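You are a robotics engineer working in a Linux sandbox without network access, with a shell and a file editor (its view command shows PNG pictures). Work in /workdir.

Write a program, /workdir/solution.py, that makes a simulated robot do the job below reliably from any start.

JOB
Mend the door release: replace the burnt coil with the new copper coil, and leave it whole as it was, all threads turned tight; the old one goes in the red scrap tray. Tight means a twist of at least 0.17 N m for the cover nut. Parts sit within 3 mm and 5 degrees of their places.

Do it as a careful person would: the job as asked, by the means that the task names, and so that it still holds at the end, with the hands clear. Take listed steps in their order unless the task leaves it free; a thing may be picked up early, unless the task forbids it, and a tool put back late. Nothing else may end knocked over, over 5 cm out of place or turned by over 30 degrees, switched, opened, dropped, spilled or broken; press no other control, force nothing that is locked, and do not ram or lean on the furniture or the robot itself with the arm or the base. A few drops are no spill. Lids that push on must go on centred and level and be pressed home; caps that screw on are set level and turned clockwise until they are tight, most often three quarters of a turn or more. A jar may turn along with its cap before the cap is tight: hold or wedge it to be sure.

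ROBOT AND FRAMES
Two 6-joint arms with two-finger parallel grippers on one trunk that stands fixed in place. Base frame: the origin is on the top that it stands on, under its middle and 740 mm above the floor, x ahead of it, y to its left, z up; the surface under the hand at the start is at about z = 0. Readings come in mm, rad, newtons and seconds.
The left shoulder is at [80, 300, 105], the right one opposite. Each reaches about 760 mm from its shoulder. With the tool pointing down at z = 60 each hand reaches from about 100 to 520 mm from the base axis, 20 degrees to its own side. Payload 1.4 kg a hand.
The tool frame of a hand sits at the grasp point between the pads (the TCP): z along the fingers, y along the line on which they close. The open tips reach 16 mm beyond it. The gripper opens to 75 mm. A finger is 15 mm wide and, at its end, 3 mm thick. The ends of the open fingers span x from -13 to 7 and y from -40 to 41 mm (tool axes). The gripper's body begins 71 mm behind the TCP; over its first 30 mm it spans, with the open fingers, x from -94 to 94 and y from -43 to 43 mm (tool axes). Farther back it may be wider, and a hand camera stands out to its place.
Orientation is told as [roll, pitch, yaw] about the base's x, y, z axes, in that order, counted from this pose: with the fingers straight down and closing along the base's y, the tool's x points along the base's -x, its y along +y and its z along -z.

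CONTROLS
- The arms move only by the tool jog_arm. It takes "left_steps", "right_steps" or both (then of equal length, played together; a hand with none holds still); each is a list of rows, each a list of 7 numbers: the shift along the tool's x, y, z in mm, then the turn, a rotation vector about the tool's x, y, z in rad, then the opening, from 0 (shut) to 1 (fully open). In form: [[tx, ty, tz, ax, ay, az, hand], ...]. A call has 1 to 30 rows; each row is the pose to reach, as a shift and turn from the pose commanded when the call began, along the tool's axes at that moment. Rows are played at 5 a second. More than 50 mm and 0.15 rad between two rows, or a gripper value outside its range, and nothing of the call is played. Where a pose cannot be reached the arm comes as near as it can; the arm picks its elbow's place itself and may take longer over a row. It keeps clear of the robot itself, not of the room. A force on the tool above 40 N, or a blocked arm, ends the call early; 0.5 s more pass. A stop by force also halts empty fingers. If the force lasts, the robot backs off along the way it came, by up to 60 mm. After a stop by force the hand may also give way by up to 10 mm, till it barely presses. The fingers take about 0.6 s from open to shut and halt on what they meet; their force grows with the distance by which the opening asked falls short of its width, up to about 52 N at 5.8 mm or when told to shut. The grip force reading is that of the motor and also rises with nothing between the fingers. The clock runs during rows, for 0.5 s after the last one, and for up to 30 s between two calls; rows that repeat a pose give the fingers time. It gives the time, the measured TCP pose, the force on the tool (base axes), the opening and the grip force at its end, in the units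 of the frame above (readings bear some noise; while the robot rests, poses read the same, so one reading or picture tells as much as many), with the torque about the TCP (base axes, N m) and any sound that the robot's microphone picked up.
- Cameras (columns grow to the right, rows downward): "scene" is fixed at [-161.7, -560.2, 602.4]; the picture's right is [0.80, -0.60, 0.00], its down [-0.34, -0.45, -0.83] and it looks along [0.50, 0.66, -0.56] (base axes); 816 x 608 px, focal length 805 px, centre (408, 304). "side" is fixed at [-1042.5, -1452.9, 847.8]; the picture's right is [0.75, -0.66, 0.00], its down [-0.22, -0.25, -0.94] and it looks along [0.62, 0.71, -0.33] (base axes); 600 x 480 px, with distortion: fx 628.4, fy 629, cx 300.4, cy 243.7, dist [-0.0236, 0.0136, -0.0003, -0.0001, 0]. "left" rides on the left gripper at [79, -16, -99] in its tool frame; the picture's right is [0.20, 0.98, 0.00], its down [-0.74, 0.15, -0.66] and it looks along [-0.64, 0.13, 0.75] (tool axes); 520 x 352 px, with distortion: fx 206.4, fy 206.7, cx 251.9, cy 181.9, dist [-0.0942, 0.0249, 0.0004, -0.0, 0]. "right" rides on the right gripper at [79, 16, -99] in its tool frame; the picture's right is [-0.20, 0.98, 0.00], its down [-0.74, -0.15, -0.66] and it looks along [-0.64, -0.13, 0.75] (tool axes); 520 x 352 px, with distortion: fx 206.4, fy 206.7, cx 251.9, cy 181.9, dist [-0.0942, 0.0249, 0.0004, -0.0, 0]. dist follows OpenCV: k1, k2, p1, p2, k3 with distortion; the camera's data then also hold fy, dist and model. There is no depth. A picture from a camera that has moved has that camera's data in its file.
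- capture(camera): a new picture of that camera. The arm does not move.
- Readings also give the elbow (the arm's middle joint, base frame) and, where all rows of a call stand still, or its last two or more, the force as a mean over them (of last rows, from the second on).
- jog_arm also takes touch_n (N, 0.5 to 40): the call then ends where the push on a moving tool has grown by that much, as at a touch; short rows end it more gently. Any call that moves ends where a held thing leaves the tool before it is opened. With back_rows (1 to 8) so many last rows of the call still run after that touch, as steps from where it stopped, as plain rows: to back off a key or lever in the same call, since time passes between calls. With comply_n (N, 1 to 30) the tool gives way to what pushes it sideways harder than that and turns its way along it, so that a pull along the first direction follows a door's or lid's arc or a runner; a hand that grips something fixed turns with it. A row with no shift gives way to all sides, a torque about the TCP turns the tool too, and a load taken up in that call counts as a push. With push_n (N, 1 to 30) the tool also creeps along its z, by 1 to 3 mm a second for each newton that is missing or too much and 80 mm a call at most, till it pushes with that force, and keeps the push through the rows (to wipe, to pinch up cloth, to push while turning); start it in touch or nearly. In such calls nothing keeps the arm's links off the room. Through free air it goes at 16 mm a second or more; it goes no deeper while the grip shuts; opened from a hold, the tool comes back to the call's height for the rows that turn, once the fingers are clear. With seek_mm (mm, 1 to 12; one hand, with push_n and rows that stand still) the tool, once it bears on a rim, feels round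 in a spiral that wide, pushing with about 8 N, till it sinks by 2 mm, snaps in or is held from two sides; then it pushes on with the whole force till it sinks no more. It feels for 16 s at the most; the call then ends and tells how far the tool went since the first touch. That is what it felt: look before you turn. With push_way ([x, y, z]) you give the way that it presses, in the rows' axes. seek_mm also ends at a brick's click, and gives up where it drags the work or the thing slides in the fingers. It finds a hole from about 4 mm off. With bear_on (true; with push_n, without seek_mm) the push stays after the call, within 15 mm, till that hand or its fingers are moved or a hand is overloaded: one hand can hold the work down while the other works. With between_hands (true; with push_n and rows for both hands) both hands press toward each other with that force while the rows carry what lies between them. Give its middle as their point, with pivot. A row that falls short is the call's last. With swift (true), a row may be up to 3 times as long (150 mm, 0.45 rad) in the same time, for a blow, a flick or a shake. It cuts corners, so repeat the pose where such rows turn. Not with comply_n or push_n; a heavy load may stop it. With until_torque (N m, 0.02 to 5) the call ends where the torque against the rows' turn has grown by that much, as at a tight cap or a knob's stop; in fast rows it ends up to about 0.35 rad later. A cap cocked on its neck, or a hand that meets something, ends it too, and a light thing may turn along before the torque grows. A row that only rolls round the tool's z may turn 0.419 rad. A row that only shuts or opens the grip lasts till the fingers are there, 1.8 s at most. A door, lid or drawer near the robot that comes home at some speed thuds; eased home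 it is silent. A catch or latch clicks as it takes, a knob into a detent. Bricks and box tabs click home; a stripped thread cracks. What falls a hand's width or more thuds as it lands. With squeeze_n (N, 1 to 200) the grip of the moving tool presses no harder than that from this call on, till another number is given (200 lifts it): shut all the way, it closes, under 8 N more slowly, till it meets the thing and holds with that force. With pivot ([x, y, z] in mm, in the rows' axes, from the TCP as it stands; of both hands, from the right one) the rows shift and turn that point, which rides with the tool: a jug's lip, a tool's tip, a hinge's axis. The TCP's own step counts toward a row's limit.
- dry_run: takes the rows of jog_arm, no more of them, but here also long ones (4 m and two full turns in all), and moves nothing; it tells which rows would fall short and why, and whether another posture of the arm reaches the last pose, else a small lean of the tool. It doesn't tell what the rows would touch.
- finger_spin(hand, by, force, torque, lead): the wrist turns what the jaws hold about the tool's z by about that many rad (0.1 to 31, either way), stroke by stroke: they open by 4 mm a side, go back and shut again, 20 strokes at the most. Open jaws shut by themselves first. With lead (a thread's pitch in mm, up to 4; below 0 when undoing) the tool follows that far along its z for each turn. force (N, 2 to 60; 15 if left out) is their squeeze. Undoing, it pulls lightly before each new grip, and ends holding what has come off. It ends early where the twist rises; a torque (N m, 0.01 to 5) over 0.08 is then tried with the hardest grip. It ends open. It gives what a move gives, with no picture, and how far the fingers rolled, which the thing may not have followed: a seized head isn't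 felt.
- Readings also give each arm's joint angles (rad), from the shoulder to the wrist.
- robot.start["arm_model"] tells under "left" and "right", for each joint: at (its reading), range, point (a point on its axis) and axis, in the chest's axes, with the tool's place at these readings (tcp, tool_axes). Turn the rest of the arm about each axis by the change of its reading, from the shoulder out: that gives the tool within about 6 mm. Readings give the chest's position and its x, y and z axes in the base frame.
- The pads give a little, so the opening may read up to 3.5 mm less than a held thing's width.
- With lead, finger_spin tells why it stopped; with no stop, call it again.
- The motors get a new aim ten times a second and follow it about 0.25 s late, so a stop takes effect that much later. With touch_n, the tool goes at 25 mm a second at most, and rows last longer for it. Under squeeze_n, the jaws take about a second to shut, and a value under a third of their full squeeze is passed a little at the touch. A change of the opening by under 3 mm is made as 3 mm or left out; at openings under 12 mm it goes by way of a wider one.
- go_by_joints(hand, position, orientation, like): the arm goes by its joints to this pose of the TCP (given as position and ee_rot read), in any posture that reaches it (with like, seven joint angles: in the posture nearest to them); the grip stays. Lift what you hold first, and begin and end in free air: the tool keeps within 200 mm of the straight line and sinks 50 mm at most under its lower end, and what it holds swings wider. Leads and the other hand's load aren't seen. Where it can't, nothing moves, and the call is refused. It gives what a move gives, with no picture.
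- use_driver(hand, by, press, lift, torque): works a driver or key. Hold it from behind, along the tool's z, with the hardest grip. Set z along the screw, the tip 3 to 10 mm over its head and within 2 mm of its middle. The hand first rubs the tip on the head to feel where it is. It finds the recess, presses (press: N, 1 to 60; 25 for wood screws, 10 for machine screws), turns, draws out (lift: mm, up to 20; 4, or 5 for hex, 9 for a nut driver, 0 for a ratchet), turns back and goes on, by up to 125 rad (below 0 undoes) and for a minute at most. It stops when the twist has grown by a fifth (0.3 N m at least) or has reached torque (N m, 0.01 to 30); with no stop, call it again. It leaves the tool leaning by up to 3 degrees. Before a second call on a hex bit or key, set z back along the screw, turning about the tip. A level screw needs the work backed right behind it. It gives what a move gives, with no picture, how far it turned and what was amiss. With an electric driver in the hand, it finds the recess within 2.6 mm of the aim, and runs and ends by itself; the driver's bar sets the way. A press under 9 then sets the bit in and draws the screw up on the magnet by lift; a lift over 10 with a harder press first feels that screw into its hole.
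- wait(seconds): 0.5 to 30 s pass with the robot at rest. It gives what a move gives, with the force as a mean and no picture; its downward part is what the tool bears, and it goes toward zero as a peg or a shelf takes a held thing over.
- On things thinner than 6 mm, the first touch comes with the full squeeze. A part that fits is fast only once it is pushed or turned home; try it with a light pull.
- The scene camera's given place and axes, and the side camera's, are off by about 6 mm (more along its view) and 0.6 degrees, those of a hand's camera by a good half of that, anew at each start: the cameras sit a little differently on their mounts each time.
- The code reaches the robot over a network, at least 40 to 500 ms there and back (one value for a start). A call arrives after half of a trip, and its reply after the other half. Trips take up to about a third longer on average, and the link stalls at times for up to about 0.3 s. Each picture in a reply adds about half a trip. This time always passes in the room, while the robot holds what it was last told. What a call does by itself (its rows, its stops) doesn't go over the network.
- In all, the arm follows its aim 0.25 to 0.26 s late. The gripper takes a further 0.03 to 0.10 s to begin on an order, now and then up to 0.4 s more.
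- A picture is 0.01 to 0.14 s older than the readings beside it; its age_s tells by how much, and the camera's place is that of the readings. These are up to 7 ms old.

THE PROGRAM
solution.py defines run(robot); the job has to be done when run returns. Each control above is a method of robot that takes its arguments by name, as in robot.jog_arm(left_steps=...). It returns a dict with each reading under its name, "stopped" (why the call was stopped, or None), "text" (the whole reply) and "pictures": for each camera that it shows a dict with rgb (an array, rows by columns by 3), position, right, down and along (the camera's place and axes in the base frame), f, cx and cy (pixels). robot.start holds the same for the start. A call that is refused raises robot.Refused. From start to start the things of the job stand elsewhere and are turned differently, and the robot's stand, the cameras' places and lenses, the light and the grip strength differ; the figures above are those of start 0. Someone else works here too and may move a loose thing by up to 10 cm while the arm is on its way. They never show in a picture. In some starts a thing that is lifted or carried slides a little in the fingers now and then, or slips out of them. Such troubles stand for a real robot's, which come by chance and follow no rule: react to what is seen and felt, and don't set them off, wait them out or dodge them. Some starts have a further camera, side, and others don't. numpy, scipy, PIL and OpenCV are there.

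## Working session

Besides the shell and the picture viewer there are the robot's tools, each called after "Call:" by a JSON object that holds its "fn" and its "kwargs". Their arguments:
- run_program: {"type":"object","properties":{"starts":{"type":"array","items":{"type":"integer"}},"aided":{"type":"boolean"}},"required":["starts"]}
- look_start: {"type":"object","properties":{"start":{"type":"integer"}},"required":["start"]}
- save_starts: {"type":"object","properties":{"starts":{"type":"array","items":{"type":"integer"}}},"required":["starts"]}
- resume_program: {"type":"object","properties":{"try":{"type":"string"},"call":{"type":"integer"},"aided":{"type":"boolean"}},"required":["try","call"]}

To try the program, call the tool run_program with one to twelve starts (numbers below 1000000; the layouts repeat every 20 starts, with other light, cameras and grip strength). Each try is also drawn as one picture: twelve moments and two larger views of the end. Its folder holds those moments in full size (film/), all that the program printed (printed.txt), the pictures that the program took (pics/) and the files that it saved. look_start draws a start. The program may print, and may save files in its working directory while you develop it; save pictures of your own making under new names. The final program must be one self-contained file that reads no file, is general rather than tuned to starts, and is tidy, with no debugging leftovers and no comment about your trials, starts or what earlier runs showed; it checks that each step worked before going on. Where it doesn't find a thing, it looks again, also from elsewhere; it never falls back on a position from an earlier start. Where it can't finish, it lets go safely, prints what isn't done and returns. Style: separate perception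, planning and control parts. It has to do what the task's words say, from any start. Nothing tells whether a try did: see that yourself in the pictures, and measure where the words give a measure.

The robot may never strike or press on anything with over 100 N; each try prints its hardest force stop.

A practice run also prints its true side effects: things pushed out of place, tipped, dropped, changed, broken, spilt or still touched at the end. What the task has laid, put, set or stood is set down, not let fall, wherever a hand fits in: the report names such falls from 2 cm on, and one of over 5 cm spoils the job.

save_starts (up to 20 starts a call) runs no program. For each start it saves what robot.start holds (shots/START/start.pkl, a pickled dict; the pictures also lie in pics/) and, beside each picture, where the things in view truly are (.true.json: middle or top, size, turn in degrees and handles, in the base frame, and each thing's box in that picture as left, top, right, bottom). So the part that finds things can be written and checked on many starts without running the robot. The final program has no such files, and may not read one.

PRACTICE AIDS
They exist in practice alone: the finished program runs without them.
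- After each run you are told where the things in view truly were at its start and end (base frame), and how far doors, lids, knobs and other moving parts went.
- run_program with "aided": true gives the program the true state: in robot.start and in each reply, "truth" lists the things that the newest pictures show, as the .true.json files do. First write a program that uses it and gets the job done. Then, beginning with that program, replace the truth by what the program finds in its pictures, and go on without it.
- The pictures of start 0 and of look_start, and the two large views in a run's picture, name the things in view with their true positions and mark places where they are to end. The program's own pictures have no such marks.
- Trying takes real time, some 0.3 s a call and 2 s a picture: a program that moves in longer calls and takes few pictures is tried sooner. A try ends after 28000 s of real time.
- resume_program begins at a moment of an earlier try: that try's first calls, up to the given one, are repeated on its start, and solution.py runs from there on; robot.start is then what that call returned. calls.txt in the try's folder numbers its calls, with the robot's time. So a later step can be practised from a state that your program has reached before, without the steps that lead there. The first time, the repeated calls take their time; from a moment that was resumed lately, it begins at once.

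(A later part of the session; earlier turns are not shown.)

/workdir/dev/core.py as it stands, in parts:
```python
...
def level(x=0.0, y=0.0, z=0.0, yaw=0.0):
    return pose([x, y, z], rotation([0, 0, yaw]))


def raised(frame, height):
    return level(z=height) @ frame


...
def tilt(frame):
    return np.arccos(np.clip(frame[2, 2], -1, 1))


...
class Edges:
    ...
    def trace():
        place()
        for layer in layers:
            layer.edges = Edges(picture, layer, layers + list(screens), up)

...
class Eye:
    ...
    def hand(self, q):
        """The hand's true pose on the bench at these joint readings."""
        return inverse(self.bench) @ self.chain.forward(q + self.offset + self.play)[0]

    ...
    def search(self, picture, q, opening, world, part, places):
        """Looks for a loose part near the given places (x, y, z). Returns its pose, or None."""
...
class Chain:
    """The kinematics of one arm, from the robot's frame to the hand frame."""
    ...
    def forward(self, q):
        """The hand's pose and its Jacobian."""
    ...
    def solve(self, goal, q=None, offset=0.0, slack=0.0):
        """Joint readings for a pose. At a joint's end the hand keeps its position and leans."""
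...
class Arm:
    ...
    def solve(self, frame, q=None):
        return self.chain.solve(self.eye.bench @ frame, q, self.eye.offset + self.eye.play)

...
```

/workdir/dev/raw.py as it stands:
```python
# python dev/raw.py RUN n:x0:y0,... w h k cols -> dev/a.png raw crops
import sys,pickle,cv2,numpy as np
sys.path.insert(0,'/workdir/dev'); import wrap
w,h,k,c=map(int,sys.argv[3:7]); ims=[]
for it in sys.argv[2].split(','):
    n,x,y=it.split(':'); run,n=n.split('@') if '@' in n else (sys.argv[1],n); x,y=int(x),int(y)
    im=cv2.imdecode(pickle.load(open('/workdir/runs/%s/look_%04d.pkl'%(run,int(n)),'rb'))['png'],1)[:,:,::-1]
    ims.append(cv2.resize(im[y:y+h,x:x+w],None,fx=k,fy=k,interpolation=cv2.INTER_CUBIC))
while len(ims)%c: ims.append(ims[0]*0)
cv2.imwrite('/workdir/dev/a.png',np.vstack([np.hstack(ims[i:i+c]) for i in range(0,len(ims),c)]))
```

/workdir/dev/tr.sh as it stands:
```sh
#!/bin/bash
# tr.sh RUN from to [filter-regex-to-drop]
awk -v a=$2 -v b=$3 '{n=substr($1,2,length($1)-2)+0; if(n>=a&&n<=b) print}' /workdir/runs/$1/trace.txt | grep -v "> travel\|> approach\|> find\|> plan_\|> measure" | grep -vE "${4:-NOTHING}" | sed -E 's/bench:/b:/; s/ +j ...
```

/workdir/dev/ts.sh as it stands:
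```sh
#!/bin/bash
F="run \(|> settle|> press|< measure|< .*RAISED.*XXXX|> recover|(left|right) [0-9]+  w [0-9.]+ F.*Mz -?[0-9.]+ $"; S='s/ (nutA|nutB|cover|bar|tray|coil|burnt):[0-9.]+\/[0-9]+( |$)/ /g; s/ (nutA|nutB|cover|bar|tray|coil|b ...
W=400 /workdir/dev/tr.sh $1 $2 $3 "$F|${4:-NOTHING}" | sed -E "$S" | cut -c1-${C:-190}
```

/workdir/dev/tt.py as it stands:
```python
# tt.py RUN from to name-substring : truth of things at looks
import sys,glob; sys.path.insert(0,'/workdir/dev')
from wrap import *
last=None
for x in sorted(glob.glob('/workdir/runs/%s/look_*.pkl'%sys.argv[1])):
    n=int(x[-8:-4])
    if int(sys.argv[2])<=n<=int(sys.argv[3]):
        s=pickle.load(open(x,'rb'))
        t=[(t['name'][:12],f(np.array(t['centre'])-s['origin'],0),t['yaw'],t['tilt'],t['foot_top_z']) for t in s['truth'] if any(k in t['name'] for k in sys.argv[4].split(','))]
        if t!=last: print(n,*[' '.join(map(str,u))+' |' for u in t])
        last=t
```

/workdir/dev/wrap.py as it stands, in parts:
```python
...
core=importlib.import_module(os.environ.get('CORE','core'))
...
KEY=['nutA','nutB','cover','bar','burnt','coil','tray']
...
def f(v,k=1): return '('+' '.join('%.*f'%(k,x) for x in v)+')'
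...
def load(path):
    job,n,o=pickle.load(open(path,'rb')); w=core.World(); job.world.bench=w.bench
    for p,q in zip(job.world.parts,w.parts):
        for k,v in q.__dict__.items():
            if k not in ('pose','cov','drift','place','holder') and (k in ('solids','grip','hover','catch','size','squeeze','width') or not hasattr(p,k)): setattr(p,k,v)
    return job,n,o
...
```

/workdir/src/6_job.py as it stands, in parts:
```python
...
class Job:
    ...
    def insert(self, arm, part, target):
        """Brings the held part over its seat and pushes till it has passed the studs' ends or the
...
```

```bash
cd /workdir && python3 dev/tt.py 024_start30 250 400 copper,retain,'release cover'; ls runs/024_start30/look_02[5-9]*; dev/ts.sh 024_start30 253 302 | head -70
```

```text
250 copper coil (112 152 22) -38.0 0 [8.0, 36.0] | coil retaine (-66 -5 13) -90.0 0 [8.0, 18.0] | release cove (-70 149 29) -90.0 0 [8.0, 50.0] |
256 copper coil (112 152 22) -38.0 0 [8.0, 36.0] | release cove (-70 149 29) -90.0 0 [8.0, 50.0] |
263 copper coil (111 152 39) -38.0 1 [25.0, 53.0] | release cove (-70 149 29) -90.0 0 [8.0, 50.0] |
268 copper coil (87 66 21) -90.0 90 [8.0, 34.0] | coil retaine (-66 -5 13) -90.0 0 [8.0, 18.0] | release cove (-70 149 29) -90.0 0 [8.0, 50.0] |
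270 copper coil (87 66 21) -90.0 90 [8.0, 34.0] | release cove (-70 149 29) -90.0 0 [8.0, 50.0] |
272 copper coil (87 66 21) -90.0 90 [8.0, 34.0] | coil retaine (-66 -5 13) -90.0 0 [8.0, 18.0] | release cove (-70 149 29) -90.0 0 [8.0, 50.0] |
281 copper coil (87 66 32) -90.0 90 [19.0, 45.0] | coil retaine (-66 -5 13) -90.0 0 [8.0, 18.0] | release cove (-70 149 29) -90.0 0 [8.0, 50.0] |
283 copper coil (-3 -4 99) -89.0 90 [86.0, 112.0] | coil retaine (-66 -5 13) -90.0 0 [8.0, 18.0] | release cove (-70 149 29) -90.0 0 [8.0, 50.0] |
285 copper coil (-2 -3 44) -90.0 90 [30.0, 57.0] | coil retaine (-66 -5 13) -90.0 0 [8.0, 18.0] | release cove (-70 149 29) -90.0 0 [8.0, 50.0] |
287 copper coil (-1 -3 45) -90.0 90 [31.0, 58.0] | coil retaine (-66 -5 13) -90.0 0 [8.0, 18.0] | release cove (-70 149 29) -90.0 0 [8.0, 50.0] |
289 copper coil (-1 -3 44) -90.0 90 [31.0, 57.0] | coil retaine (-66 -5 13) -90.0 0 [8.0, 18.0] | release cove (-70 149 29) -90.0 0 [8.0, 50.0] |
291 copper coil (-1 -1 44) -90.0 90 [31.0, 57.0] | coil retaine (-66 -5 13) -90.0 0 [8.0, 18.0] | release cove (-70 149 29) -90.0 0 [8.0, 50.0] |
293 copper coil (-1 0 39) -90.0 90 [26.0, 53.0] | coil retaine (-66 -5 13) -90.0 0 [8.0, 18.0] | release cove (-70 149 29) -90.0 0 [8.0, 50.0] |
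295 copper coil (-1 0 39) -90.0 90 [26.0, 52.0] | coil retaine (-66 -5 13) -90.0 0 [8.0, 18.0] | release cove (-70 149 29) -90.0 0 [8.0, 50.0] |
302 copper coil (1 0 36) -90.0 105 [20.0, 52.0] | coil retaine (-66 -5 13) -90.0 0 [8.0, 18.0] | release cove (-70 149 29) -90.0 0 [8.0, 50.0] |
309 copper coil (1 0 36) -90.0 105 [20.0, 52.0] | coil retaine (-65 -6 29) -90.0 1 [24.0, 34.0] | release cove (-70 149 29) -90.0 0 [8.0, 50.0] |
311 copper coil (1 0 36) -90.0 105 [20.0, 52.0] | coil retaine (-2 1 94) -90.0 0 [89.0, 99.0] | release cove (-70 149 29) -90.0 0 [8.0, 50.0] |
313 copper coil (1 0 36) -90.0 105 [20.0, 52.0] | coil retaine (-1 2 81) -90.0 0 [76.0, 86.0] | release cove (-70 149 29) -90.0 0 [8.0, 50.0] |
315 copper coil (1 0 36) -90.0 105 [20.0, 52.0] | coil retaine (1 -1 78) -90.0 1 [73.0, 83.0] | release cove (-70 149 29) -90.0 0 [8.0, 50.0] |
317 copper coil (1 0 36) -90.0 105 [20.0, 52.0] | coil retaine (0 -1 82) -90.0 1 [77.0, 88.0] | release cove (-70 149 29) -90.0 0 [8.0, 50.0] |
319 copper coil (1 0 36) -90.0 105 [20.0, 52.0] | coil retaine (-2 -1 79) -90.0 1 [74.0, 84.0] | release cove (-70 149 29) -90.0 0 [8.0, 50.0] |
321 copper coil (1 0 36) -90.0 105 [20.0, 52.0] | coil retaine (-1 2 80) -90.0 1 [74.0, 85.0] | release cove (-70 149 29) -90.0 0 [8.0, 50.0] |
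323 copper coil (1 0 36) -90.0 105 [20.0, 52.0] | coil retaine (0 0 80) -90.0 1 [74.0, 85.0] | release cove (-70 149 29) -90.0 0 [8.0, 50.0] |
325 copper coil (1 0 36) -90.0 105 [20.0, 52.0] | coil retaine (-1 1 69) -90.0 1 [64.0, 74.0] | release cove (-70 149 29) -90.0 0 [8.0, 50.0] |
327 copper coil (1 0 36) -90.0 105 [20.0, 52.0] | coil retaine (-1 1 57) -90.0 1 [52.0, 62.0] | release cove (-70 149 29) -90.0 0 [8.0, 50.0] |
329 copper coil (1 0 36) -90.0 104 [20.0, 52.0] | coil retaine (-1 1 56) -90.0 1 [51.0, 61.0] | release cove (-70 149 29) -90.0 0 [8.0, 50.0] |
331 copper coil (1 0 36) -90.0 104 [20.0, 52.0] | coil retaine (-1 1 56) -90.0 1 [52.0, 61.0] | release cove (-70 149 29) -90.0 0 [8.0, 50.0] |
334 copper coil (1 0 36) -90.0 105 [20.0, 52.0] | coil retaine (0 1 55) -90.0 10 [49.0, 62.0] | release cove (-70 149 29) -90.0 0 [8.0, 50.0] |
338 copper coil (1 0 36) -90.0 105 [20.0, 52.0] | release cove (-70 149 29) -90.0 0 [8.0, 50.0] |
341 copper coil (1 0 36) -90.0 105 [20.0, 52.0] | release cove (-72 150 44) -90.0 0 [22.0, 65.0] |
346 copper coil (1 0 36) -90.0 105 [20.0, 52.0] | coil retaine (0 1 56) -90.0 10 [49.0, 62.0] | release cove (-58 125 29) -92.0 0 [8.0, 50.0] |
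350 copper coil (1 0 36) -90.0 105 [20.0, 52.0] | release cove (-58 125 29) -92.0 0 [8.0, 50.0] |
353 copper coil (1 0 36) -90.0 105 [20.0, 52.0] | release cove (-58 125 47) -92.0 0 [26.0, 69.0] |
355 copper coil (1 0 36) -90.0 105 [20.0, 52.0] | release cove (0 -2 102) -90.0 0 [80.0, 123.0] |
357 copper coil (1 0 36) -90.0 105 [20.0, 52.0] | coil retaine (0 1 56) -90.0 10 [49.0, 62.0] | release cove (-1 -2 70) -91.0 1 [49.0, 92.0] |
359 copper coil (1 0 36) -90.0 105 [20.0, 52.0] | coil retaine (0 1 56) -90.0 10 [49.0, 62.0] | release cove (-1 0 70) -90.0 1 [48.0, 91.0] |
361 copper coil (1 0 36) -90.0 105 [20.0, 52.0] | coil retaine (0 1 56) -90.0 10 [49.0, 62.0] | release cove (1 -1 71) -90.0 1 [49.0, 92.0] |
363 copper coil (1 0 36) -90.0 105 [20.0, 52.0] | coil retaine (0 1 56) -90.0 10 [49.0, 62.0] | release cove (0 -1 73) -90.0 1 [51.0, 94.0] |
365 copper coil (1 0 36) -90.0 105 [20.0, 52.0] | release cove (-1 0 48) -90.0 1 [26.0, 70.0] |
367 copper coil (1 0 36) -90.0 105 [20.0, 52.0] | release cove (0 0 44) -90.0 1 [23.0, 66.0] |
369 copper coil (1 0 36) -90.0 104 [20.0, 52.0] | release cove (0 0 44) -90.0 1 [22.0, 65.0] |
371 copper coil (1 0 36) -90.0 104 [20.0, 52.0] | release cove (0 0 44) -90.0 1 [22.0, 66.0] |
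374 copper coil (1 0 36) -90.0 105 [20.0, 52.0] | release cove (-2 0 44) -90.0 6 [20.0, 68.0] |
384 copper coil (1 0 36) -90.0 105 [20.0, 52.0] | release cove (-1 0 103) -89.0 2 [81.0, 125.0] |
386 copper coil (1 0 36) -90.0 105 [20.0, 52.0] | release cove (-1 1 105) -90.0 2 [83.0, 127.0] |
388 copper coil (1 0 36) -90.0 105 [20.0, 52.0] | coil retaine (0 1 55) -90.0 10 [49.0, 62.0] | release cove (-2 1 72) -90.0 2 [50.0, 94.0] |
390 copper coil (1 0 36) -90.0 105 [20.0, 52.0] | coil retaine (0 1 55) -90.0 10 [49.0, 62.0] | release cove (-2 -1 72) -90.0 1 [50.0, 93.0] |
392 copper coil (1 0 36) -90.0 105 [20.0, 52.0] | coil retaine (0 1 55) -90.0 10 [49.0, 62.0] | release cove (-2 -1 73) -90.0 1 [51.0, 95.0] |
394 copper coil (1 0 36) -90.0 105 [20.0, 52.0] | coil retaine (0 1 55) -90.0 10 [49.0, 62.0] | release cove (-3 -1 71) -90.0 1 [50.0, 93.0] |
396 copper coil (1 0 36) -90.0 105 [20.0, 52.0] | coil retaine (0 1 55) -90.0 10 [49.0, 62.0] | release cove (-3 0 73) -90.0 1 [51.0, 94.0] |
398 copper coil (1 0 36) -90.0 105 [20.0, 52.0] | coil retaine (0 1 55) -90.0 10 [49.0, 62.0] | release cove (0 1 72) -90.0 1 [50.0, 93.0] |
400 copper coil (1 0 36) -90.0 105 [20.0, 52.0] | coil retaine (0 1 55) -90.0 10 [49.0, 62.0] | release cove (-2 1 70) -90.0 1 [49.0, 92.0] |
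runs/024_start30/look_0250.pkl
runs/024_start30/look_0253.pkl
runs/024_start30/look_0256.pkl
runs/024_start30/look_0258.pkl
runs/024_start30/look_0260.pkl
runs/024_start30/look_0263.pkl
runs/024_start30/look_0268.pkl
runs/024_start30/look_0270.pkl
runs/024_start30/look_0272.pkl
runs/024_start30/look_0274.pkl
runs/024_start30/look_0276.pkl
runs/024_start30/look_0278.pkl
runs/024_start30/look_0281.pkl
runs/024_start30/look_0283.pkl
runs/024_start30/look_0285.pkl
runs/024_start30/look_0287.pkl
runs/024_start30/look_0289.pkl
runs/024_start30/look_0291.pkl
runs/024_start30/look_0293.pkl
runs/024_start30/look_0295.pkl
runs/024_start30/look_0297.pkl
runs/024_start30/look_0299.pkl
[253] look (16.9 -280.7 70.9)(0.3 0.8 -0.2)  b:0.71/106 burnt:0.86/96err(-0.6 -1.5 -0.4) tray:0.80/158err(0.3 -1.4 -0.8)
[253] CHECKPOINT step 9 call 253
[253] STEP 9 fit the new coil
[253] < plan_pick <13.56 left (0.0 0.0 28.0)(0.0 0.0 180.0)>
[253] < plan_pick <13.45 left (0.0 0.0 28.0)(0.0 0.0 180.0)>
[253] > pick  coil left (0.0 0.0 28.0)(0.0 0.0 180.0)
[253] > rest  right
[254] right 14  w 74.8 F [6.9, 0.3, 3.2] Mz -0.07 
[255] left 14  w 46.8 F [-11.5, 2.7, -4.2] Mz 0.1 
[256] look (111.8 157.5 79.6)(0.1 -0.5 -37.1)  b:0.72/298 
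[257] left 10  w 46.8 F [0.0, -1.3, 3.7] Mz 0.08 
[258] look (111.8 150.2 39.2)(0.5 -0.6 -38.2)  b:0.68/143 
[259] left 9  w 46.8 F [-0.3, -1.0, 3.2] Mz 0.1 
[260] look (112.8 152.8 37.2)(0.1 -0.3 -37.9)  b:0.73/129 
[261] left 4 {'squeeze_n': 28} w 25.6 F [3.6, -0.3, 0.3] Mz 0.0 
[262] left 7  w 25.6 F [0.0, 0.9, -4.7] Mz -0.01 
[263] look (111.9 152.7 54.1)(-0.3 0.4 -37.9)  b:0.62/199 coil:0.59/50HELD(0.1 -0.1 -29.8)(-0.1 -0.3 180.0)at(111.7 152.6 24.3)(0.2 -0.7 142.1)err(0.9 0.5 -1.1)tilt1
[263] > insert  left coil (0.0 0.0 20.0)(0.0 0.0 90.0)
[264] left 13  w 0.0 F [0.2, -0.3, 0.3] Mz -0.05 ['stopped in row 10 (left hand): the held thing left the tool']
[264] < travel RAISED the new coil slipped out of the left hand
[264] < insert RAISED the new coil slipped out of the left hand
[265] left 4  w 16.0 F [1.2, -1.3, -0.6] Mz -0.01 
[266] left 5  w 16.0 F [1.8, -0.4, 0.7] Mz -0.02 
[267] left 16  w 74.8 F [8.9, -5.4, 4.5] Mz -0.12 
[268] look (21.6 23.1 136.8)(-0.2 0.2 -0.1)  b:0.88/463 bar:0.88/52 tray:0.68/69err(0.6 -1.5 -0.8)
[268] > spot  left  coil
[268] < spot 0.00
[269] left 7  w 74.8 F [-11.8, 6.3, -5.6] Mz -0.06 
[270] look (71.1 -0.3 138.7)(-0.6 -0.9 -0.0)  b:0.83/384 tray:0.57/58err(0.4 -1.4 -0.8)
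[270] > spot  left  coil
[270] < spot 1.00
[270] < plan_pick <0.22 left (0.0 0.0 28.0)(0.0 0.0 180.0)>
[270] > pick  coil left (0.0 0.0 28.0)(0.0 0.0 180.0)
[271] left 19  w 47.2 F [8.9, -6.3, 0.5] Mz 0.08 
[272] look (89.7 66.4 45.2)(0.1 -0.0 -91.0)  b:0.77/180 coil:0.53/75err(0.9 2.4 0.6)tilt90
[273] left 8  w 47.2 F [-1.2, -0.4, 3.3] Mz 0.1 
[274] look (89.6 69.3 40.2)(0.4 -0.2 -88.7)  b:0.78/163 coil:0.51/83err(0.9 2.6 0.6)tilt90
[275] left 9  w 47.2 F [-0.9, -1.1, 3.2] Mz 0.1 
[276] look (88.9 66.2 38.9)(0.5 0.1 -89.5)  b:0.80/164 cover:0.71/11err(-0.5 1.3 0.0) coil:0.50/83err(1.0 2.7 0.6)tilt90
[277] left 9  w 47.2 F [-0.1, -2.3, 3.5] Mz 0.11 
[278] look (87.9 69.2 37.6)(0.2 -0.2 -90.1)  b:0.81/149 cover:0.73/12err(-0.5 1.5 0.0) coil:0.52/83err(1.1 2.9 0.6)tilt90
[279] left 4 {'squeeze_n': 28} w 27.6 F [-2.2, 0.5, 0.8] Mz -0.05 
[280] left 6  w 27.6 F [-0.7, -0.8, -4.9] Mz -0.01 
[281] look (88.0 69.2 48.3)(-0.2 0.1 -90.0)  b:0.78/187 cover:0.75/16err(-0.5 1.4 0.0) coil:0.67/48HELD(0.5 0.3 -30.4)(0.2 -0.8 179.9)at(88.2 68.8 17.9)(0.4 -0.9 89.9)err(1.3 2.5 -0.5)tilt90
[281] > insert  left coil (0.0 0.0 20.0)(0.0 0.0 90.0)
[282] left 10  w 27.6 F [7.6, -5.8, 0.9] Mz -0.04 
[283] look (-2.1 -1.3 117.0)(-0.4 -0.7 -89.5)  b:0.84/346 coil:0.63/51HELD(0.5 0.3 -30.4)(0.2 -0.9 180.0)at(-2.0 -2.1 86.6)(0.6 -0.2 90.4)err(1.2 1.8 1.2)tilt90
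[284] left 12  w 27.6 F [-1.9, 0.8, 1.7] Mz 0.09 
[285] look (-1.6 -0.6 61.3)(0.2 -1.1 -90.2)  b:0.75/245 coil:0.62/63HELD(0.5 0.3 -30.4)(0.2 -0.9 -180.0)at(-1.2 -1.7 30.9)(-0.0 0.3 89.8)err(0.8 1.3 0.5)tilt90
[286] left 9  w 27.6 F [-0.3, -0.1, 3.8] Mz 0.1 
[287] look (-0.3 -0.5 62.3)(0.4 -1.1 -90.4)  b:0.74/243 coil:0.72/54HELD(0.6 0.4 -30.5)(0.2 -0.8 -179.9)at(0.2 -1.8 31.8)(-0.2 0.3 89.7)err(1.2 1.3 0.4)tilt90
[288] left 9  w 27.6 F [-0.9, -0.7, 3.3] Mz 0.04 
[289] look (-0.1 -0.7 61.7)(0.1 -0.9 -90.2)  b:0.72/248 coil:0.74/55HELD(0.6 0.4 -30.5)(0.1 -0.8 -179.9)at(0.4 -1.8 31.1)(-0.0 0.1 89.9)err(1.4 1.2 0.7)tilt90
[290] left 9  w 27.6 F [-1.9, -1.0, 2.7] Mz 0.06 
[291] look (-0.3 1.2 61.8)(0.4 -0.9 -89.9)  b:0.76/237 coil:0.77/53HELD(0.6 0.4 -30.6)(0.1 -0.9 -179.9)at(0.3 0.1 31.2)(-0.2 -0.0 90.2)err(1.3 1.1 0.7)tilt90
[292] left 6  w 27.6 F [-0.4, -2.6, 7.6] Mz 0.02 
[293] look (-0.4 2.9 56.9)(0.2 -0.7 -90.0)  b:0.75/213 coil:0.77/50HELD(3.1 0.6 -32.2)(0.4 1.3 -179.8)at(0.2 -0.6 24.7)(0.2 2.0 90.1)err(1.3 -0.2 -0.7)tilt90
[294] left 6  w 27.6 F [2.4, -4.7, 15.0] Mz 0.04 
[295] look (-0.4 2.8 56.4)(0.2 -0.7 -90.2)  b:0.76/223 coil:0.79/43HELD(3.0 0.6 -32.3)(0.4 0.9 -179.8)at(0.4 -0.6 24.2)(0.2 1.6 90.0)err(1.4 -0.2 -1.2)tilt90
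[296] left 7  w 27.6 F [0.0, -3.7, 15.3] Mz 0.04 
[297] look (-0.3 2.8 56.4)(0.3 -0.8 -90.2)  b:0.75/223 coil:0.77/44HELD(2.9 0.7 -32.2)(0.5 0.7 -179.7)at(0.5 -0.5 24.3)(0.2 1.5 90.0)err(1.5 -0.2 -1.2)tilt90
[298] left 9  w 27.6 F [0.4, -3.9, 20.0] Mz 0.0 
[299] look (-0.4 2.9 56.1)(0.6 -1.1 -90.2)  b:0.75/222 coil:0.72/44HELD(2.9 0.7 -32.2)(0.5 0.5 -179.7)at(0.6 -0.7 24.0)(-0.1 1.6 90.1)err(1.6 -0.3 -1.4)tilt90
[300] left 4  w 46.8 F [-2.6, 2.8, 0.2] Mz -0.03 
[301] left 6  w 46.8 F [0.7, -0.3, -3.8] Mz -0.03 
[302] look (1.3 1.4 77.8)(0.9 -1.3 -90.2)  b:0.71/286 coil:0.16/79err(-1.0 0.0 -2.4)tilt105
[302] > check_seated  left coil 
[302] CHECKPOINT step 10 call 302
[302] STEP 10 fit the retainer bar
[302] < plan_pick <0.18 left (0.0 0.0 18.5)(0.0 0.0 0.0)>
```

```bash
cd /workdir && python3 dev/raw.py 024_start30 256:200:120,260:200:140,272:200:140,278:200:140,281:200:140,302:200:120 170 130 3 3
```

```text
(no output)
```

View /workdir/dev/a.png

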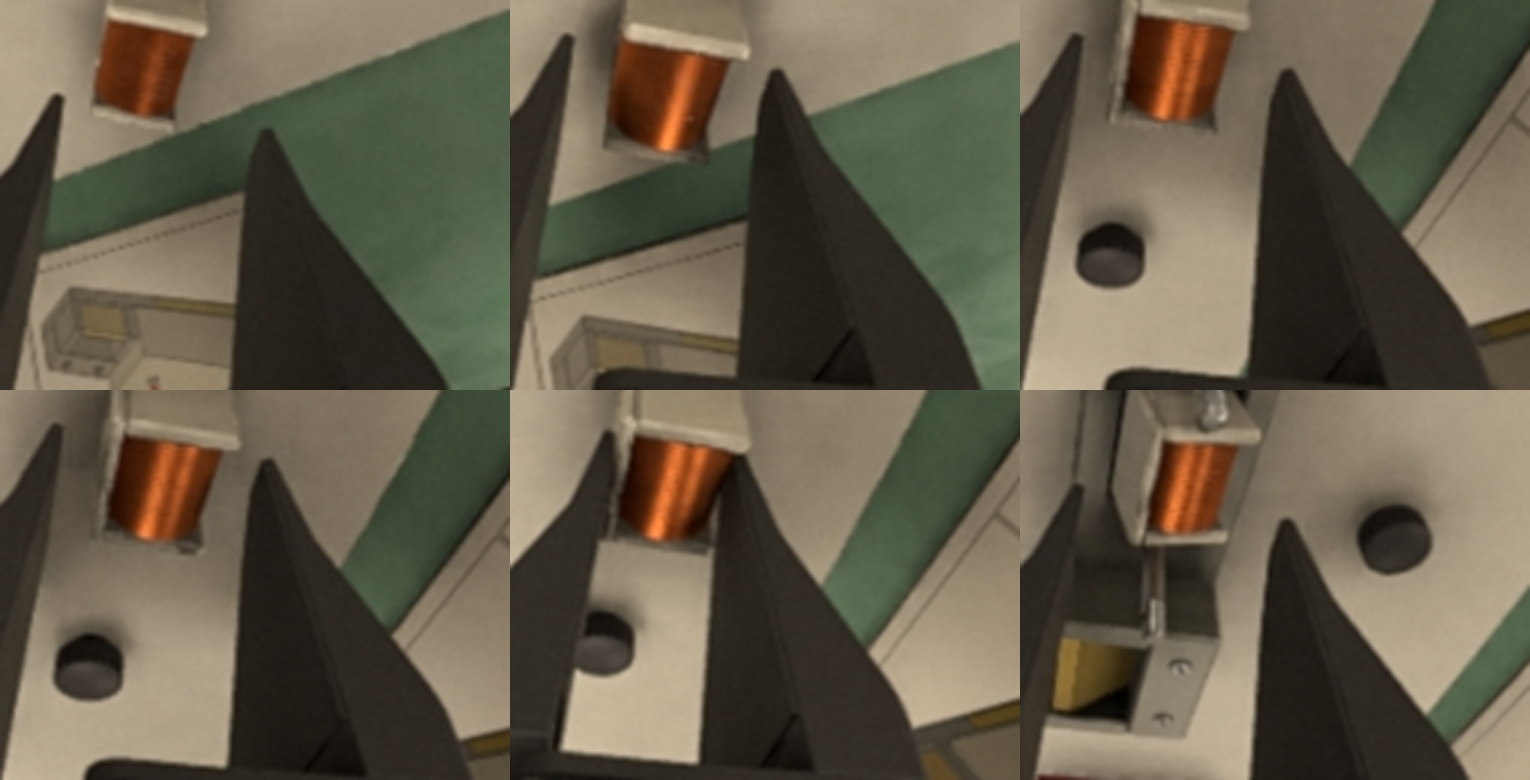

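```bash
cd /workdir && awk -F'[][]' '$2>=362 && $2<=400' runs/024_start36/trace.txt | grep -E "track|look|press|RAISED|> insert" | sed -E 's/ (nutB|cover|bar|tray|coil|burnt):[0-9.]+\/[0-9]+(err\([^)]*\))?//g; s/jump \([^)]*\)//; s/bench:/b:/' | cut -c1-200; tail -3 runs/024_start36/trace.txt
cat > dev/reach.py <<'E'
import sys,pickle; sys.path.insert(0,'/workdir/dev')
from wrap import *
st=pickle.load(open('/workdir/shots/0/start.pkl','rb')); c=core.Chain(st['arm_model']['left'],np.array(st['chest position']))
print(c.low,c.high)
for z in (30,55,85,110):
    print('z',z,end=': ')
    for r in range(260,480,30):
        g=core.level(80+r*.7071,300-r*.7071,z,-.785); q=c.solve(g); H=c.forward(q)[0]
        print('r%d e%.2f w%.2f l%.0f |'%(r,q[2],q[3],np.degrees(core.tilt(H))),end=' ')
    print()
E
python3 dev/reach.py
```

```text
[362]     track left run (-12 20 38 -56 -20 -20) err (0 3 -9 2 -2 -3) lag (-8 14 35 -19 -15 2) mm (1.6 -1.1 1.3)
[363] look (2.5 102.2 28.7)(-0.2 0.0 46.1)  b:0.92/71 nutA:0.85/36 0.3s
[365]     track left run (0 -16 -36 53 0 0) err (1 13 -16 -7 2 -7) lag (-1 -35 -9 27 -2 7) mm (5.0 -2.5 -0.5)
[366] look (8.2 99.5 42.2)(-0.8 -0.3 45.2)  b:0.91/83 nutA:0.80/17HELD(-0.1 0.2 -20.8)(-0.1 -0.1 -0.0)at(8.2 99.4 21.4)(-0.9 -0.3 45.2)err(0.1 0.5 0.4) 0.4s
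[366] > insert  left nutA (0.0 32.0 62.0)(0.0 0.0 0.0)
[367]     track left run (210 248 -583 377 3 -579) err (2 1 -9 -1 3 -11) lag (3 21 -13 23 13 -2) mm (1.4 -1.2 1.5)
[368] look (1.6 30.8 108.0)(-0.4 -0.2 -0.5)  b:0.83/182 nutA:0.79/16HELD(-0.3 0.2 -20.5)(-0.2 -0.2 0.0)at(1.4 30.9 87.5)(-0.6 -0.4 -0.5)err(0.4 -0.0 0.5)tilt1 0.4s
[369]     track left run (-12 -20 67 -62 -20 -20) err (3 13 -18 -6 2 -13) lag (-8 -37 28 -14 -20 2) mm (3.8 -3.3 -1.1)
[370] look (2.1 28.3 94.0)(0.2 -0.2 -1.3)  b:0.88/179 nutA:0.82/16HELD(-0.4 0.2 -20.3)(-0.1 -0.4 0.0)at(1.8 28.7 73.7)(0.1 -0.6 -1.3)err(-0.3 -0.3 0.7)tilt1 0.3s
[371]     track left run (-12 -20 67 -62 -20 -20) err (1 8 -13 -1 -3 -2) lag (-8 -39 32 -16 -16 -2) mm (2.0 -2.6 -0.1)
[372] look (2.5 29.1 95.9)(-0.2 0.2 -0.3)  b:0.83/186 nutA:0.75/15HELD(-0.5 0.2 -20.2)(-0.1 -0.5 0.0)at(2.0 29.3 75.7)(-0.3 -0.4 -0.3)err(-0.1 0.3 0.7) 0.3s
[373]     track left run (-12 -20 67 -62 -20 -20) err (3 2 -2 -2 3 -2) lag (-10 -37 28 -15 -20 -1) mm (0.2 -0.9 -0.4)
[374] look (1.1 30.7 95.2)(0.1 0.3 -0.3)  b:0.87/185 nutA:0.79/16HELD(-0.6 0.3 -20.1)(-0.1 -0.7 0.0)at(0.4 31.0 75.1)(0.0 -0.4 -0.3)err(0.3 -0.0 0.1)tilt1 0.2s
[375]     track left run (-12 -20 67 -62 -20 -20) err (2 5 -7 0 -0 -1) lag (-11 -41 34 -16 -19 -2) mm (0.6 -1.5 -0.1)
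[376] look (1.2 30.1 95.7)(0.0 0.6 -0.2)  b:0.83/188 nutA:0.76/16HELD(-0.6 0.3 -20.0)(-0.1 -0.8 0.0)at(0.3 30.4 75.8)(-0.1 -0.2 -0.2)err(-0.7 0.4 0.8)tilt1 0.2s
[377]     track left run (-12 -20 67 -62 -20 -20) err (3 -2 -2 5 0 -1) lag (-13 -37 33 -21 -19 -1) mm (-1.1 -0.3 1.2)
[378] look (-0.1 31.4 96.5)(0.2 0.8 -0.2)  b:0.86/189 nutA:0.68/16HELD(-0.7 0.2 -19.9)(-0.2 -0.9 0.0)at(-1.0 31.7 76.7)(0.0 -0.1 -0.2)err(-0.0 -0.3 0.7)tilt1 0.4s
[378] > press left 11.68
[380] look (2.6 29.2 92.7)(-0.8 -0.3 -0.2)  b:0.86/179 nutA:0.79/16HELD(-0.7 0.2 -19.8)(-0.2 -0.9 0.0)at(2.0 29.2 72.9)(-1.0 -1.3 -0.2)err(-0.1 0.3 0.9)tilt1 0.4s
[381]     track left run (-12 -20 68 -63 -20 -20) err (-0 1 -2 -0 1 -3) lag (-11 -39 33 -18 -20 1) mm (0.5 -0.0 -0.1)
[382] look (1.4 31.6 94.5)(0.2 0.9 -0.2)  b:0.83/189 nutA:0.77/16HELD(-0.7 0.2 -19.7)(-0.2 -1.0 0.0)at(0.4 31.9 74.8)(0.0 -0.1 -0.2)err(-0.6 -0.1 0.8)tilt1 0.3s
[382] > press left 9.82
[384] look (3.1 30.3 92.7)(-0.4 0.1 -0.2)  b:0.85/184 nutA:0.84/15HELD(-2.0 0.2 -18.6)(-0.2 3.2 -0.0)at(1.1 30.4 74.0)(-0.6 3.3 -0.2)err(-1.5 0.5 2.0) 0.7s
[385]     track left run (-12 -49 64 -61 -20 -20) err (-3 -13 15 -8 -2 -3) lag (-8 -25 17 -10 -18 1) mm (-0.8 1.7 0.9)
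[386] look (1.7 33.5 95.1)(-0.1 -3.3 -0.0)  b:0.88/179 nutA:0.84/15HELD(-2.2 0.2 -18.4)(-0.1 3.7 -0.0)at(0.6 33.6 76.6)(-0.3 0.4 -0.0)err(-1.3 -0.4 2.6)tilt3 0.2s
[387]     track left run (-12 -20 64 -61 -20 -20) err (2 3 -10 7 5 -2) lag (-11 -35 34 -21 -23 0) mm (0.5 -0.2 1.3)
[388] look (2.4 31.5 95.0)(0.3 -3.8 -0.1)  b:0.87/181 nutA:0.79/15HELD(-2.4 0.1 -18.2)(-0.1 4.2 -0.0)at(1.2 31.7 76.7)(0.2 0.4 -0.1)err(-1.7 -0.3 2.7)tilt4 0.2s
[388] > press left 11.68
[390] look (5.0 29.6 93.2)(-0.8 -4.4 -0.4)  b:0.88/178 nutA:0.84/15HELD(-2.5 0.1 -18.1)(-0.1 4.5 -0.0)at(4.0 29.5 75.0)(-0.9 0.1 -0.4)err(-1.0 -0.4 2.0)tilt5 0.2s
[390] < insert RAISED the cover nut has slid in the fingers
[390] < start_nut RAISED the cover nut has slid in the fingers
[391]     track left run (0 1 -47 45 0 0) err (0 -2 -8 -7 0 -5) lag (-0 2 -12 29 -0 5) mm (2.7 -2.1 2.3)
[392]     track left run (-91 268 9 -55 6 -92) err (2 12 -6 7 1 -10) lag (-7 10 16 -27 15 -1) mm (-1.0 0.4 -3.7)
[393] look (72.0 30.3 66.6)(0.3 -3.7 -1.3)  b:0.96/68 nutA:0.80/17HELD(-2.5 0.1 -18.1)(-0.1 4.4 -0.0)at(70.7 30.5 48.3)(0.3 0.6 -1.3)err(-1.3 -0.5 2.3)tilt4 0.3s
[394]     track left run (-2 -15 153 -150 3 8) err (2 11 -23 -4 -2 -6) lag (-9 -35 33 -18 18 22) mm (4.1 -4.3 0.6)
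[394] > press left 13.00
[396] look (81.3 25.1 29.1)(-0.8 -6.0 -1.1)  b:0.31/1 nutA:0.85/17HELD(-2.6 0.0 -18.0)(-0.0 4.5 -0.0)at(80.6 24.9 10.9)(-0.9 -1.4 -1.2)err(-1.6 0.0 1.9)tilt6 0.3s
[398]     track left run (0 1 -94 97 0 0) err (1 1 2 -7 0 -1) lag (-1 -27 -21 30 -0 1) mm (0.8 -0.9 -0.8)
[399] look (82.7 24.1 52.5)(-1.0 -6.2 -1.3)  b:0.95/61 nutA:0.92/35 0.2s
[400]     track left run (-18 155 -266 211 -44 -13) err (2 7 -35 13 -0 -13) lag (-8 12 16 12 -18 4) mm (2.4 -2.3 4.8)
[651] left offset (-4 -2 -1 1 12 74) bench (338.2 10.6 0.4)(0.0 -0.0 0.2) origin [335.  10.   0.] lead (6 19 21 15 16 24) (-6 -23 -7 -19 -16 -13)
[651] right offset (1 10 6 8 19 -18) bench (333.0 8.8 -3.3)(-0.0 0.2 -0.2) origin [335.  10.   0.] lead (2 20 13 22 16 15) (-5 -32 -17 -20 -20 -10)
[651] WALL 22:30:08
[-2.55 -1.51  0.06 -1.51  0.06 -2.03] [2.99 2.03 3.02 1.51 3.08 2.03]
z 30: r260 e1.94 w0.96 l0 | r290 e1.80 w1.00 l0 | r320 e1.64 w1.04 l0 | r350 e1.47 w1.10 l0 | r380 e1.27 w1.18 l0 | r410 e1.02 w1.29 l0 | r440 e0.64 w1.46 l0 | r470 e0.37 w1.51 l5 | 
z 55: r260 e1.87 w1.06 l0 | r290 e1.73 w1.09 l0 | r320 e1.57 w1.13 l0 | r350 e1.40 w1.19 l0 | r380 e1.19 w1.27 l0 | r410 e0.92 w1.39 l0 | r440 e0.59 w1.51 l2 | r470 e0.40 w1.51 l7 | 
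z 85: r260 e1.78 w1.17 l0 | r290 e1.64 w1.20 l0 | r320 e1.48 w1.25 l0 | r350 e1.29 w1.31 l0 | r380 e1.07 w1.39 l0 | r410 e0.78 w1.51 l1 | r440 e0.61 w1.51 l5 | r470 e0.41 w1.51 l11 | 
z 110: r260 e1.69 w1.27 l0 | r290 e1.55 w1.30 l0 | r320 e1.38 w1.34 l0 | r350 e1.19 w1.41 l0 | r380 e0.94 w1.50 l0 | r410 e0.78 w1.51 l4 | r440 e0.61 w1.51 l9 | r470 e0.42 w1.51 l14 | 
```

```bash
cd /workdir; cat > dev/ins.py <<'E'
# ins.py RUNPREFIX : per insert: number of approaches and presses, lateral drift in presses
import sys,glob,re,numpy as np
for r in sorted(glob.glob('/workdir/runs/%s*'%sys.argv[1])):
    out=[];cur=None
    for l in open(r+'/trace.txt'):
        m=re.search(r'> insert +(\w+) (\w+)',l)
        if m: cur=[m[1][0]+':'+m[2],''];out.append(cur)
        elif cur:
            if '> approach' in l: cur[1]+='a'
            elif '> press' in l: cur[1]+='P'
            elif re.search(r'> (travel|turn_nut|recover)',l) and cur[1]: cur=None
    print(r[-7:],' '.join('%s=%s'%tuple(o) for o in out))
E
python3 dev/ins.py 024; for r in runs/024*; do echo -n "${r: -7}: "; grep -B1 "> check_seated" $r/trace.txt | python3 -c "
import sys,re
L=[l for l in sys.stdin if not l.startswith('--')]
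for a,b in zip(L[::2],L[1::2]):
    k=b.split()[-1]; m=re.search(k+r':([0-9.]+/\d+)',a); print(k,m and m[1],end='; ')
print()"; done
```

```text
start21 l:coil=aaPP l:bar=aaPP l:cover=aaaaaaPP l:nutA=aP l:nutB=aP
start22 l:coil=aaPP l:bar=aaaPP l:cover=aPP l:nutA=aaaP l:nutB=aaaaaaaPaaaPaPaPaaaPaaaaP
start23 l:coil=aaaPPPP l:bar=aaPP l:cover=aaaaPP l:nutA=aaaaaaaP l:nutB=aaaP
start25 l:coil=aaaPP l:bar=aaaaPP l:cover=aaaaPP l:nutA=aaP l:nutB=aaaaaaP
start27 l:coil=aaaaPP l:bar=aaaaPP l:cover=aaaaPP l:nutA=aaP r:nutB=aP
start28 l:coil=aaPP l:bar=aaaaPP l:cover=aaPP l:nutA=aaP l:nutB=aaaPaP
start29 l:coil=aaPaaaPaaPaaaPaPaaaaaaPP
start30 l:coil=aaa l:coil=aaaaPPPP l:bar=aaaaaaPPPP l:cover=a l:cover=aaaaPPPP l:cover=aaaaaaaPPP l:nutA=aaaP l:nutB=aaP
start32 l:coil=aaaaaPP l:bar=aaaaaaaPaaaaaPP r:cover=P r:cover=aaPP r:nutA=aaPaaP r:nutB=aaPaaPaPaaaPaP
start33 r:coil=aaaPP r:bar=aaaaPP r:bar=aaPPP r:bar=aaPPP r:cover=aaPP r:nutA=aaP r:nutB=aaP
start36 l:coil=aaaaaPP l:bar=aaaPP r:cover=aaa r:cover=aaaaPP l:nutA=aaaaaPaPaaP l:nutA=aaP r:nutB=aaaaP
start38 l:coil=aaPP l:bar=aaPP l:cover=aaaPP l:nutA=aaaP l:nutB=aaaP
start21: coil 0.86/85; bar 0.91/106; cover 0.90/78; nutA 0.86/35; nutB 0.83/35; 
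start22: coil 0.87/83; bar 0.83/102; cover 0.85/72; nutA 0.87/34; nutB 0.86/35; 
start23: coil 0.84/82; bar 0.75/104; cover 0.88/70; nutA 0.87/35; nutB 0.89/35; 
start25: coil 0.85/80; bar 0.71/98; cover 0.82/72; nutA 0.84/35; nutB 0.86/35; 
start27: coil 0.80/81; bar 0.80/97; cover 0.89/68; nutA 0.88/35; nutB 0.87/35; 
start28: coil 0.88/76; bar 0.83/99; cover 0.90/76; nutA 0.80/35; nutB 0.87/35; 
start29: coil 0.80/83; 
start30: coil 0.16/79; bar 0.23/95; cover 0.64/65; cover 0.66/68; nutA 0.85/34; nutB 0.87/34; 
start32: coil 0.89/81; bar 0.72/99; cover 0.87/60; nutA 0.87/35; nutB 0.84/35; 
start33: coil 0.82/76; bar 0.81/100; bar 0.83/99; bar 0.94/97; cover 0.92/62; nutA 0.82/35; nutB 0.85/35; 
start36: coil 0.87/82; bar 0.88/97; cover 0.81/62; nutA 0.83/35; nutB 0.87/35; 
start38: coil 0.85/78; bar 0.91/101; cover 0.84/77; nutA 0.87/35; nutB 0.87/35; 
```

```bash
cd /workdir; cat > dev/prs.py <<'E'
# prs.py RUNPREFIX part : first presses after an approach: start error, drift
import sys,glob,re; sys.path.insert(0,'/workdir/dev')
from wrap import *
for r in sorted(glob.glob('/workdir/runs/%s*'%sys.argv[1])):
    L=open(r+'/trace.txt').read().split('\n'); cur=None; fresh=False
    for i,l in enumerate(L):
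        m=re.search(r'> insert +(\w+) (\w+)',l)
        if m: cur=m[2]
        if '> travel' in l and fresh is None: cur=None
        if '> approach' in l: fresh=True
        if 'track' in l: lag=re.search(r'lag (\([^)]*\))',l)[1]
        if '> press' in l and fresh and cur and cur.startswith(sys.argv[2]):
            fresh=None; n=int(l[1:l.index(']')]); d=float(l.split()[-1])
            try: a,b,c=[pickle.load(open(r+'/look_%04d.pkl'%k,'rb')) for k in (n,n+2,n+2)]
            except Exception: continue
            e=a['eye']; H=e.hand(a['q']); q1=e.chain.solve(e.bench@core.raised(H,-d),a['q'],e.offset+e.play)
            k=KEY.index(cur); P=a['states'][k][1]; G=e.hand(b['q'])
            print(r[-2:],cur,n,'d%.0f'%d,'want',f((q1-a['q'])*1e3,0),'got',f((b['q']-a['q'])*1e3,0),'lag',lag,'mv',f((G@P)[:3,3]-(H@P)[:3,3]))
E
python3 dev/prs.py 024 nut
```

```text
21 nutA 316 d10 want (0 6 35 -40 -0 0) got (-3 2 25 -28 -1 -3) lag (-6 17 10 -15 -16 -16) mv (0.6 0.6 -6.9)
21 nutB 413 d11 want (0 4 39 -43 -0 0) got (-1 1 29 -34 -2 -1) lag (-3 16 17 -21 -20 -28) mv (0.3 -0.4 -7.9)
22 nutA 297 d11 want (0 6 37 -43 -0 0) got (-1 3 27 -33 0 -4) lag (-7 17 12 -18 -16 -10) mv (0.5 0.2 -7.7)
22 nutB 420 d9 want (0 5 31 -35 -0 0) got (-1 -0 11 -11 0 0) lag (5 12 20 -20 -14 -43) mv (-0.0 0.4 -2.7)
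22 nutB 428 d11 want (0 6 36 -42 -0 0) got (-2 -0 18 -14 -4 1) lag (5 16 23 -19 -19 -45) mv (-1.0 1.3 -4.4)
22 nutB 432 d10 want (0 5 32 -37 -0 0) got (0 -1 14 -10 1 0) lag (6 18 16 -12 -15 -43) mv (-0.7 1.2 -3.1)
22 nutB 436 d10 want (0 5 34 -40 -0 0) got (-0 0 16 -15 -4 2) lag (6 14 23 -17 -16 -47) mv (-1.0 0.4 -4.0)
22 nutB 444 d10 want (0 5 33 -39 -0 0) got (-0 1 13 -13 0 -1) lag (4 13 21 -19 -14 -44) mv (-0.0 0.4 -3.6)
22 nutB 454 d11 want (0 6 38 -44 -0 0) got (1 5 30 -31 1 1) lag (8 15 23 -20 -14 -41) mv (-0.3 0.7 -8.8)
23 nutA 333 d11 want (-0 3 41 -44 0 -0) got (-0 3 27 -30 -4 3) lag (-4 30 8 -16 -13 -11) mv (-0.5 -0.6 -8.0)
23 nutB 435 d9 want (-0 -2 40 -38 0 -0) got (-1 -9 36 -34 -6 -2) lag (3 -36 15 -14 -15 -37) mv (-0.5 -0.6 -5.9)
25 nutA 342 d11 want (0 1 42 -43 -0 0) got (-1 -2 36 -33 -0 -3) lag (-7 -31 10 -20 -15 -14) mv (-0.1 0.7 -8.1)
25 nutB 451 d10 want (0 -5 49 -44 0 0) got (1 -4 36 -33 -6 0) lag (4 -30 -3 -8 -23 -42) mv (-0.7 -1.2 -7.0)
27 nutA 321 d10 want (0 -0 40 -40 -0 0) got (0 -7 40 -38 1 -2) lag (-8 -38 18 -24 -16 -16) mv (-0.1 0.3 -7.7)
27 nutB 417 d12 want (0 4 42 -46 -0 0) got (-0 3 35 -39 -4 -0) lag (-12 21 16 -20 -22 -18) mv (-0.3 0.6 -9.7)
28 nutA 321 d11 want (0 5 37 -42 0 0) got (-3 3 28 -30 -1 -3) lag (-5 27 8 -15 -19 -13) mv (0.1 0.9 -8.0)
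28 nutB 420 d9 want (0 2 34 -36 -0 0) got (0 -5 15 -25 1 2) lag (2 -44 32 -24 -25 -49) mv (1.4 -2.1 -2.5)
28 nutB 424 d9 want (0 2 33 -35 -0 0) got (0 -5 29 -30 -2 -0) lag (4 -39 22 -15 -24 -50) mv (-0.2 -0.5 -5.6)
30 nutA 424 d9 want (0 4 31 -35 0 0) got (-2 3 24 -27 -1 -3) lag (-9 19 10 -10 -15 -14) mv (0.4 0.4 -6.9)
30 nutB 507 d12 want (0 3 42 -45 0 0) got (-2 4 30 -33 1 -2) lag (-5 25 14 -17 -15 -44) mv (0.8 0.9 -8.9)
32 nutA 373 d12 want (0 6 41 -46 0 0) got (1 5 21 -21 1 1) lag (-9 28 18 -15 -24 -7) mv (-0.7 -0.7 -6.6)
32 nutA 379 d10 want (0 5 35 -40 0 0) got (-0 2 31 -41 -3 -0) lag (-11 25 21 -19 -26 -12) mv (0.5 1.7 -8.7)
32 nutB 486 d10 want (0 6 33 -40 0 0) got (-1 2 15 -14 -0 -1) lag (-9 15 16 -21 -15 18) mv (-0.3 -0.8 -4.2)
32 nutB 492 d11 want (0 7 38 -45 0 0) got (2 3 19 -18 2 -1) lag (-7 18 14 -23 -13 14) mv (-0.7 -0.7 -5.4)
32 nutB 496 d10 want (0 6 33 -39 0 0) got (-0 6 10 -15 -0 -0) lag (-11 16 12 -22 -20 8) mv (0.4 0.4 -4.0)
32 nutB 504 d10 want (0 6 34 -41 0 0) got (-1 3 14 -16 -2 -1) lag (-12 15 14 -23 -17 13) mv (0.0 -0.2 -4.4)
32 nutB 508 d9 want (0 6 30 -36 0 0) got (-0 5 22 -25 -3 -0) lag (-7 16 8 -17 -13 18) mv (-0.6 0.0 -6.9)
33 nutA 383 d11 want (0 1 44 -44 -0 0) got (-1 -4 36 -37 -2 -1) lag (-8 -38 26 -22 -18 -10) mv (0.1 0.2 -7.9)
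33 nutB 481 d11 want (-0 4 39 -43 0 -0) got (-2 4 27 -29 1 0) lag (-11 20 18 -20 -21 -1) mv (0.4 -0.7 -8.3)
36 nutA 378 d12 want (-0 -1 48 -47 0 -0) got (0 -11 31 -45 -1 -1) lag (-13 -37 33 -21 -19 -1) mv (3.2 -2.8 -4.2)
36 nutA 382 d10 want (-0 -1 40 -39 0 -0) got (-0 -8 20 -28 -1 0) lag (-11 -39 33 -18 -20 1) mv (1.9 -1.7 -2.4)
36 nutA 388 d12 want (-0 0 46 -46 -0 -0) got (-4 -7 18 -31 -9 -9) lag (-11 -35 34 -21 -23 0) mv (2.8 -2.0 -2.2)
36 nutA 460 d9 want (-0 -1 36 -35 0 -0) got (-1 -6 30 -26 -1 -1) lag (-9 -41 38 -27 -19 0) mv (-0.5 0.6 -5.1)
36 nutB 568 d10 want (0 -1 40 -39 -0 0) got (-1 -4 29 -24 -1 -3) lag (-5 -39 19 -21 -23 -8) mv (-0.1 -0.9 -5.8)
38 nutA 320 d11 want (0 5 39 -44 -0 0) got (-4 1 33 -32 -7 -7) lag (-11 16 18 -23 -24 -15) mv (-1.1 1.0 -8.3)
38 nutB 421 d10 want (0 2 36 -38 -0 0) got (-1 -8 36 -37 -5 -3) lag (-4 -37 22 -24 -19 -30) mv (-0.3 -0.3 -6.6)
```

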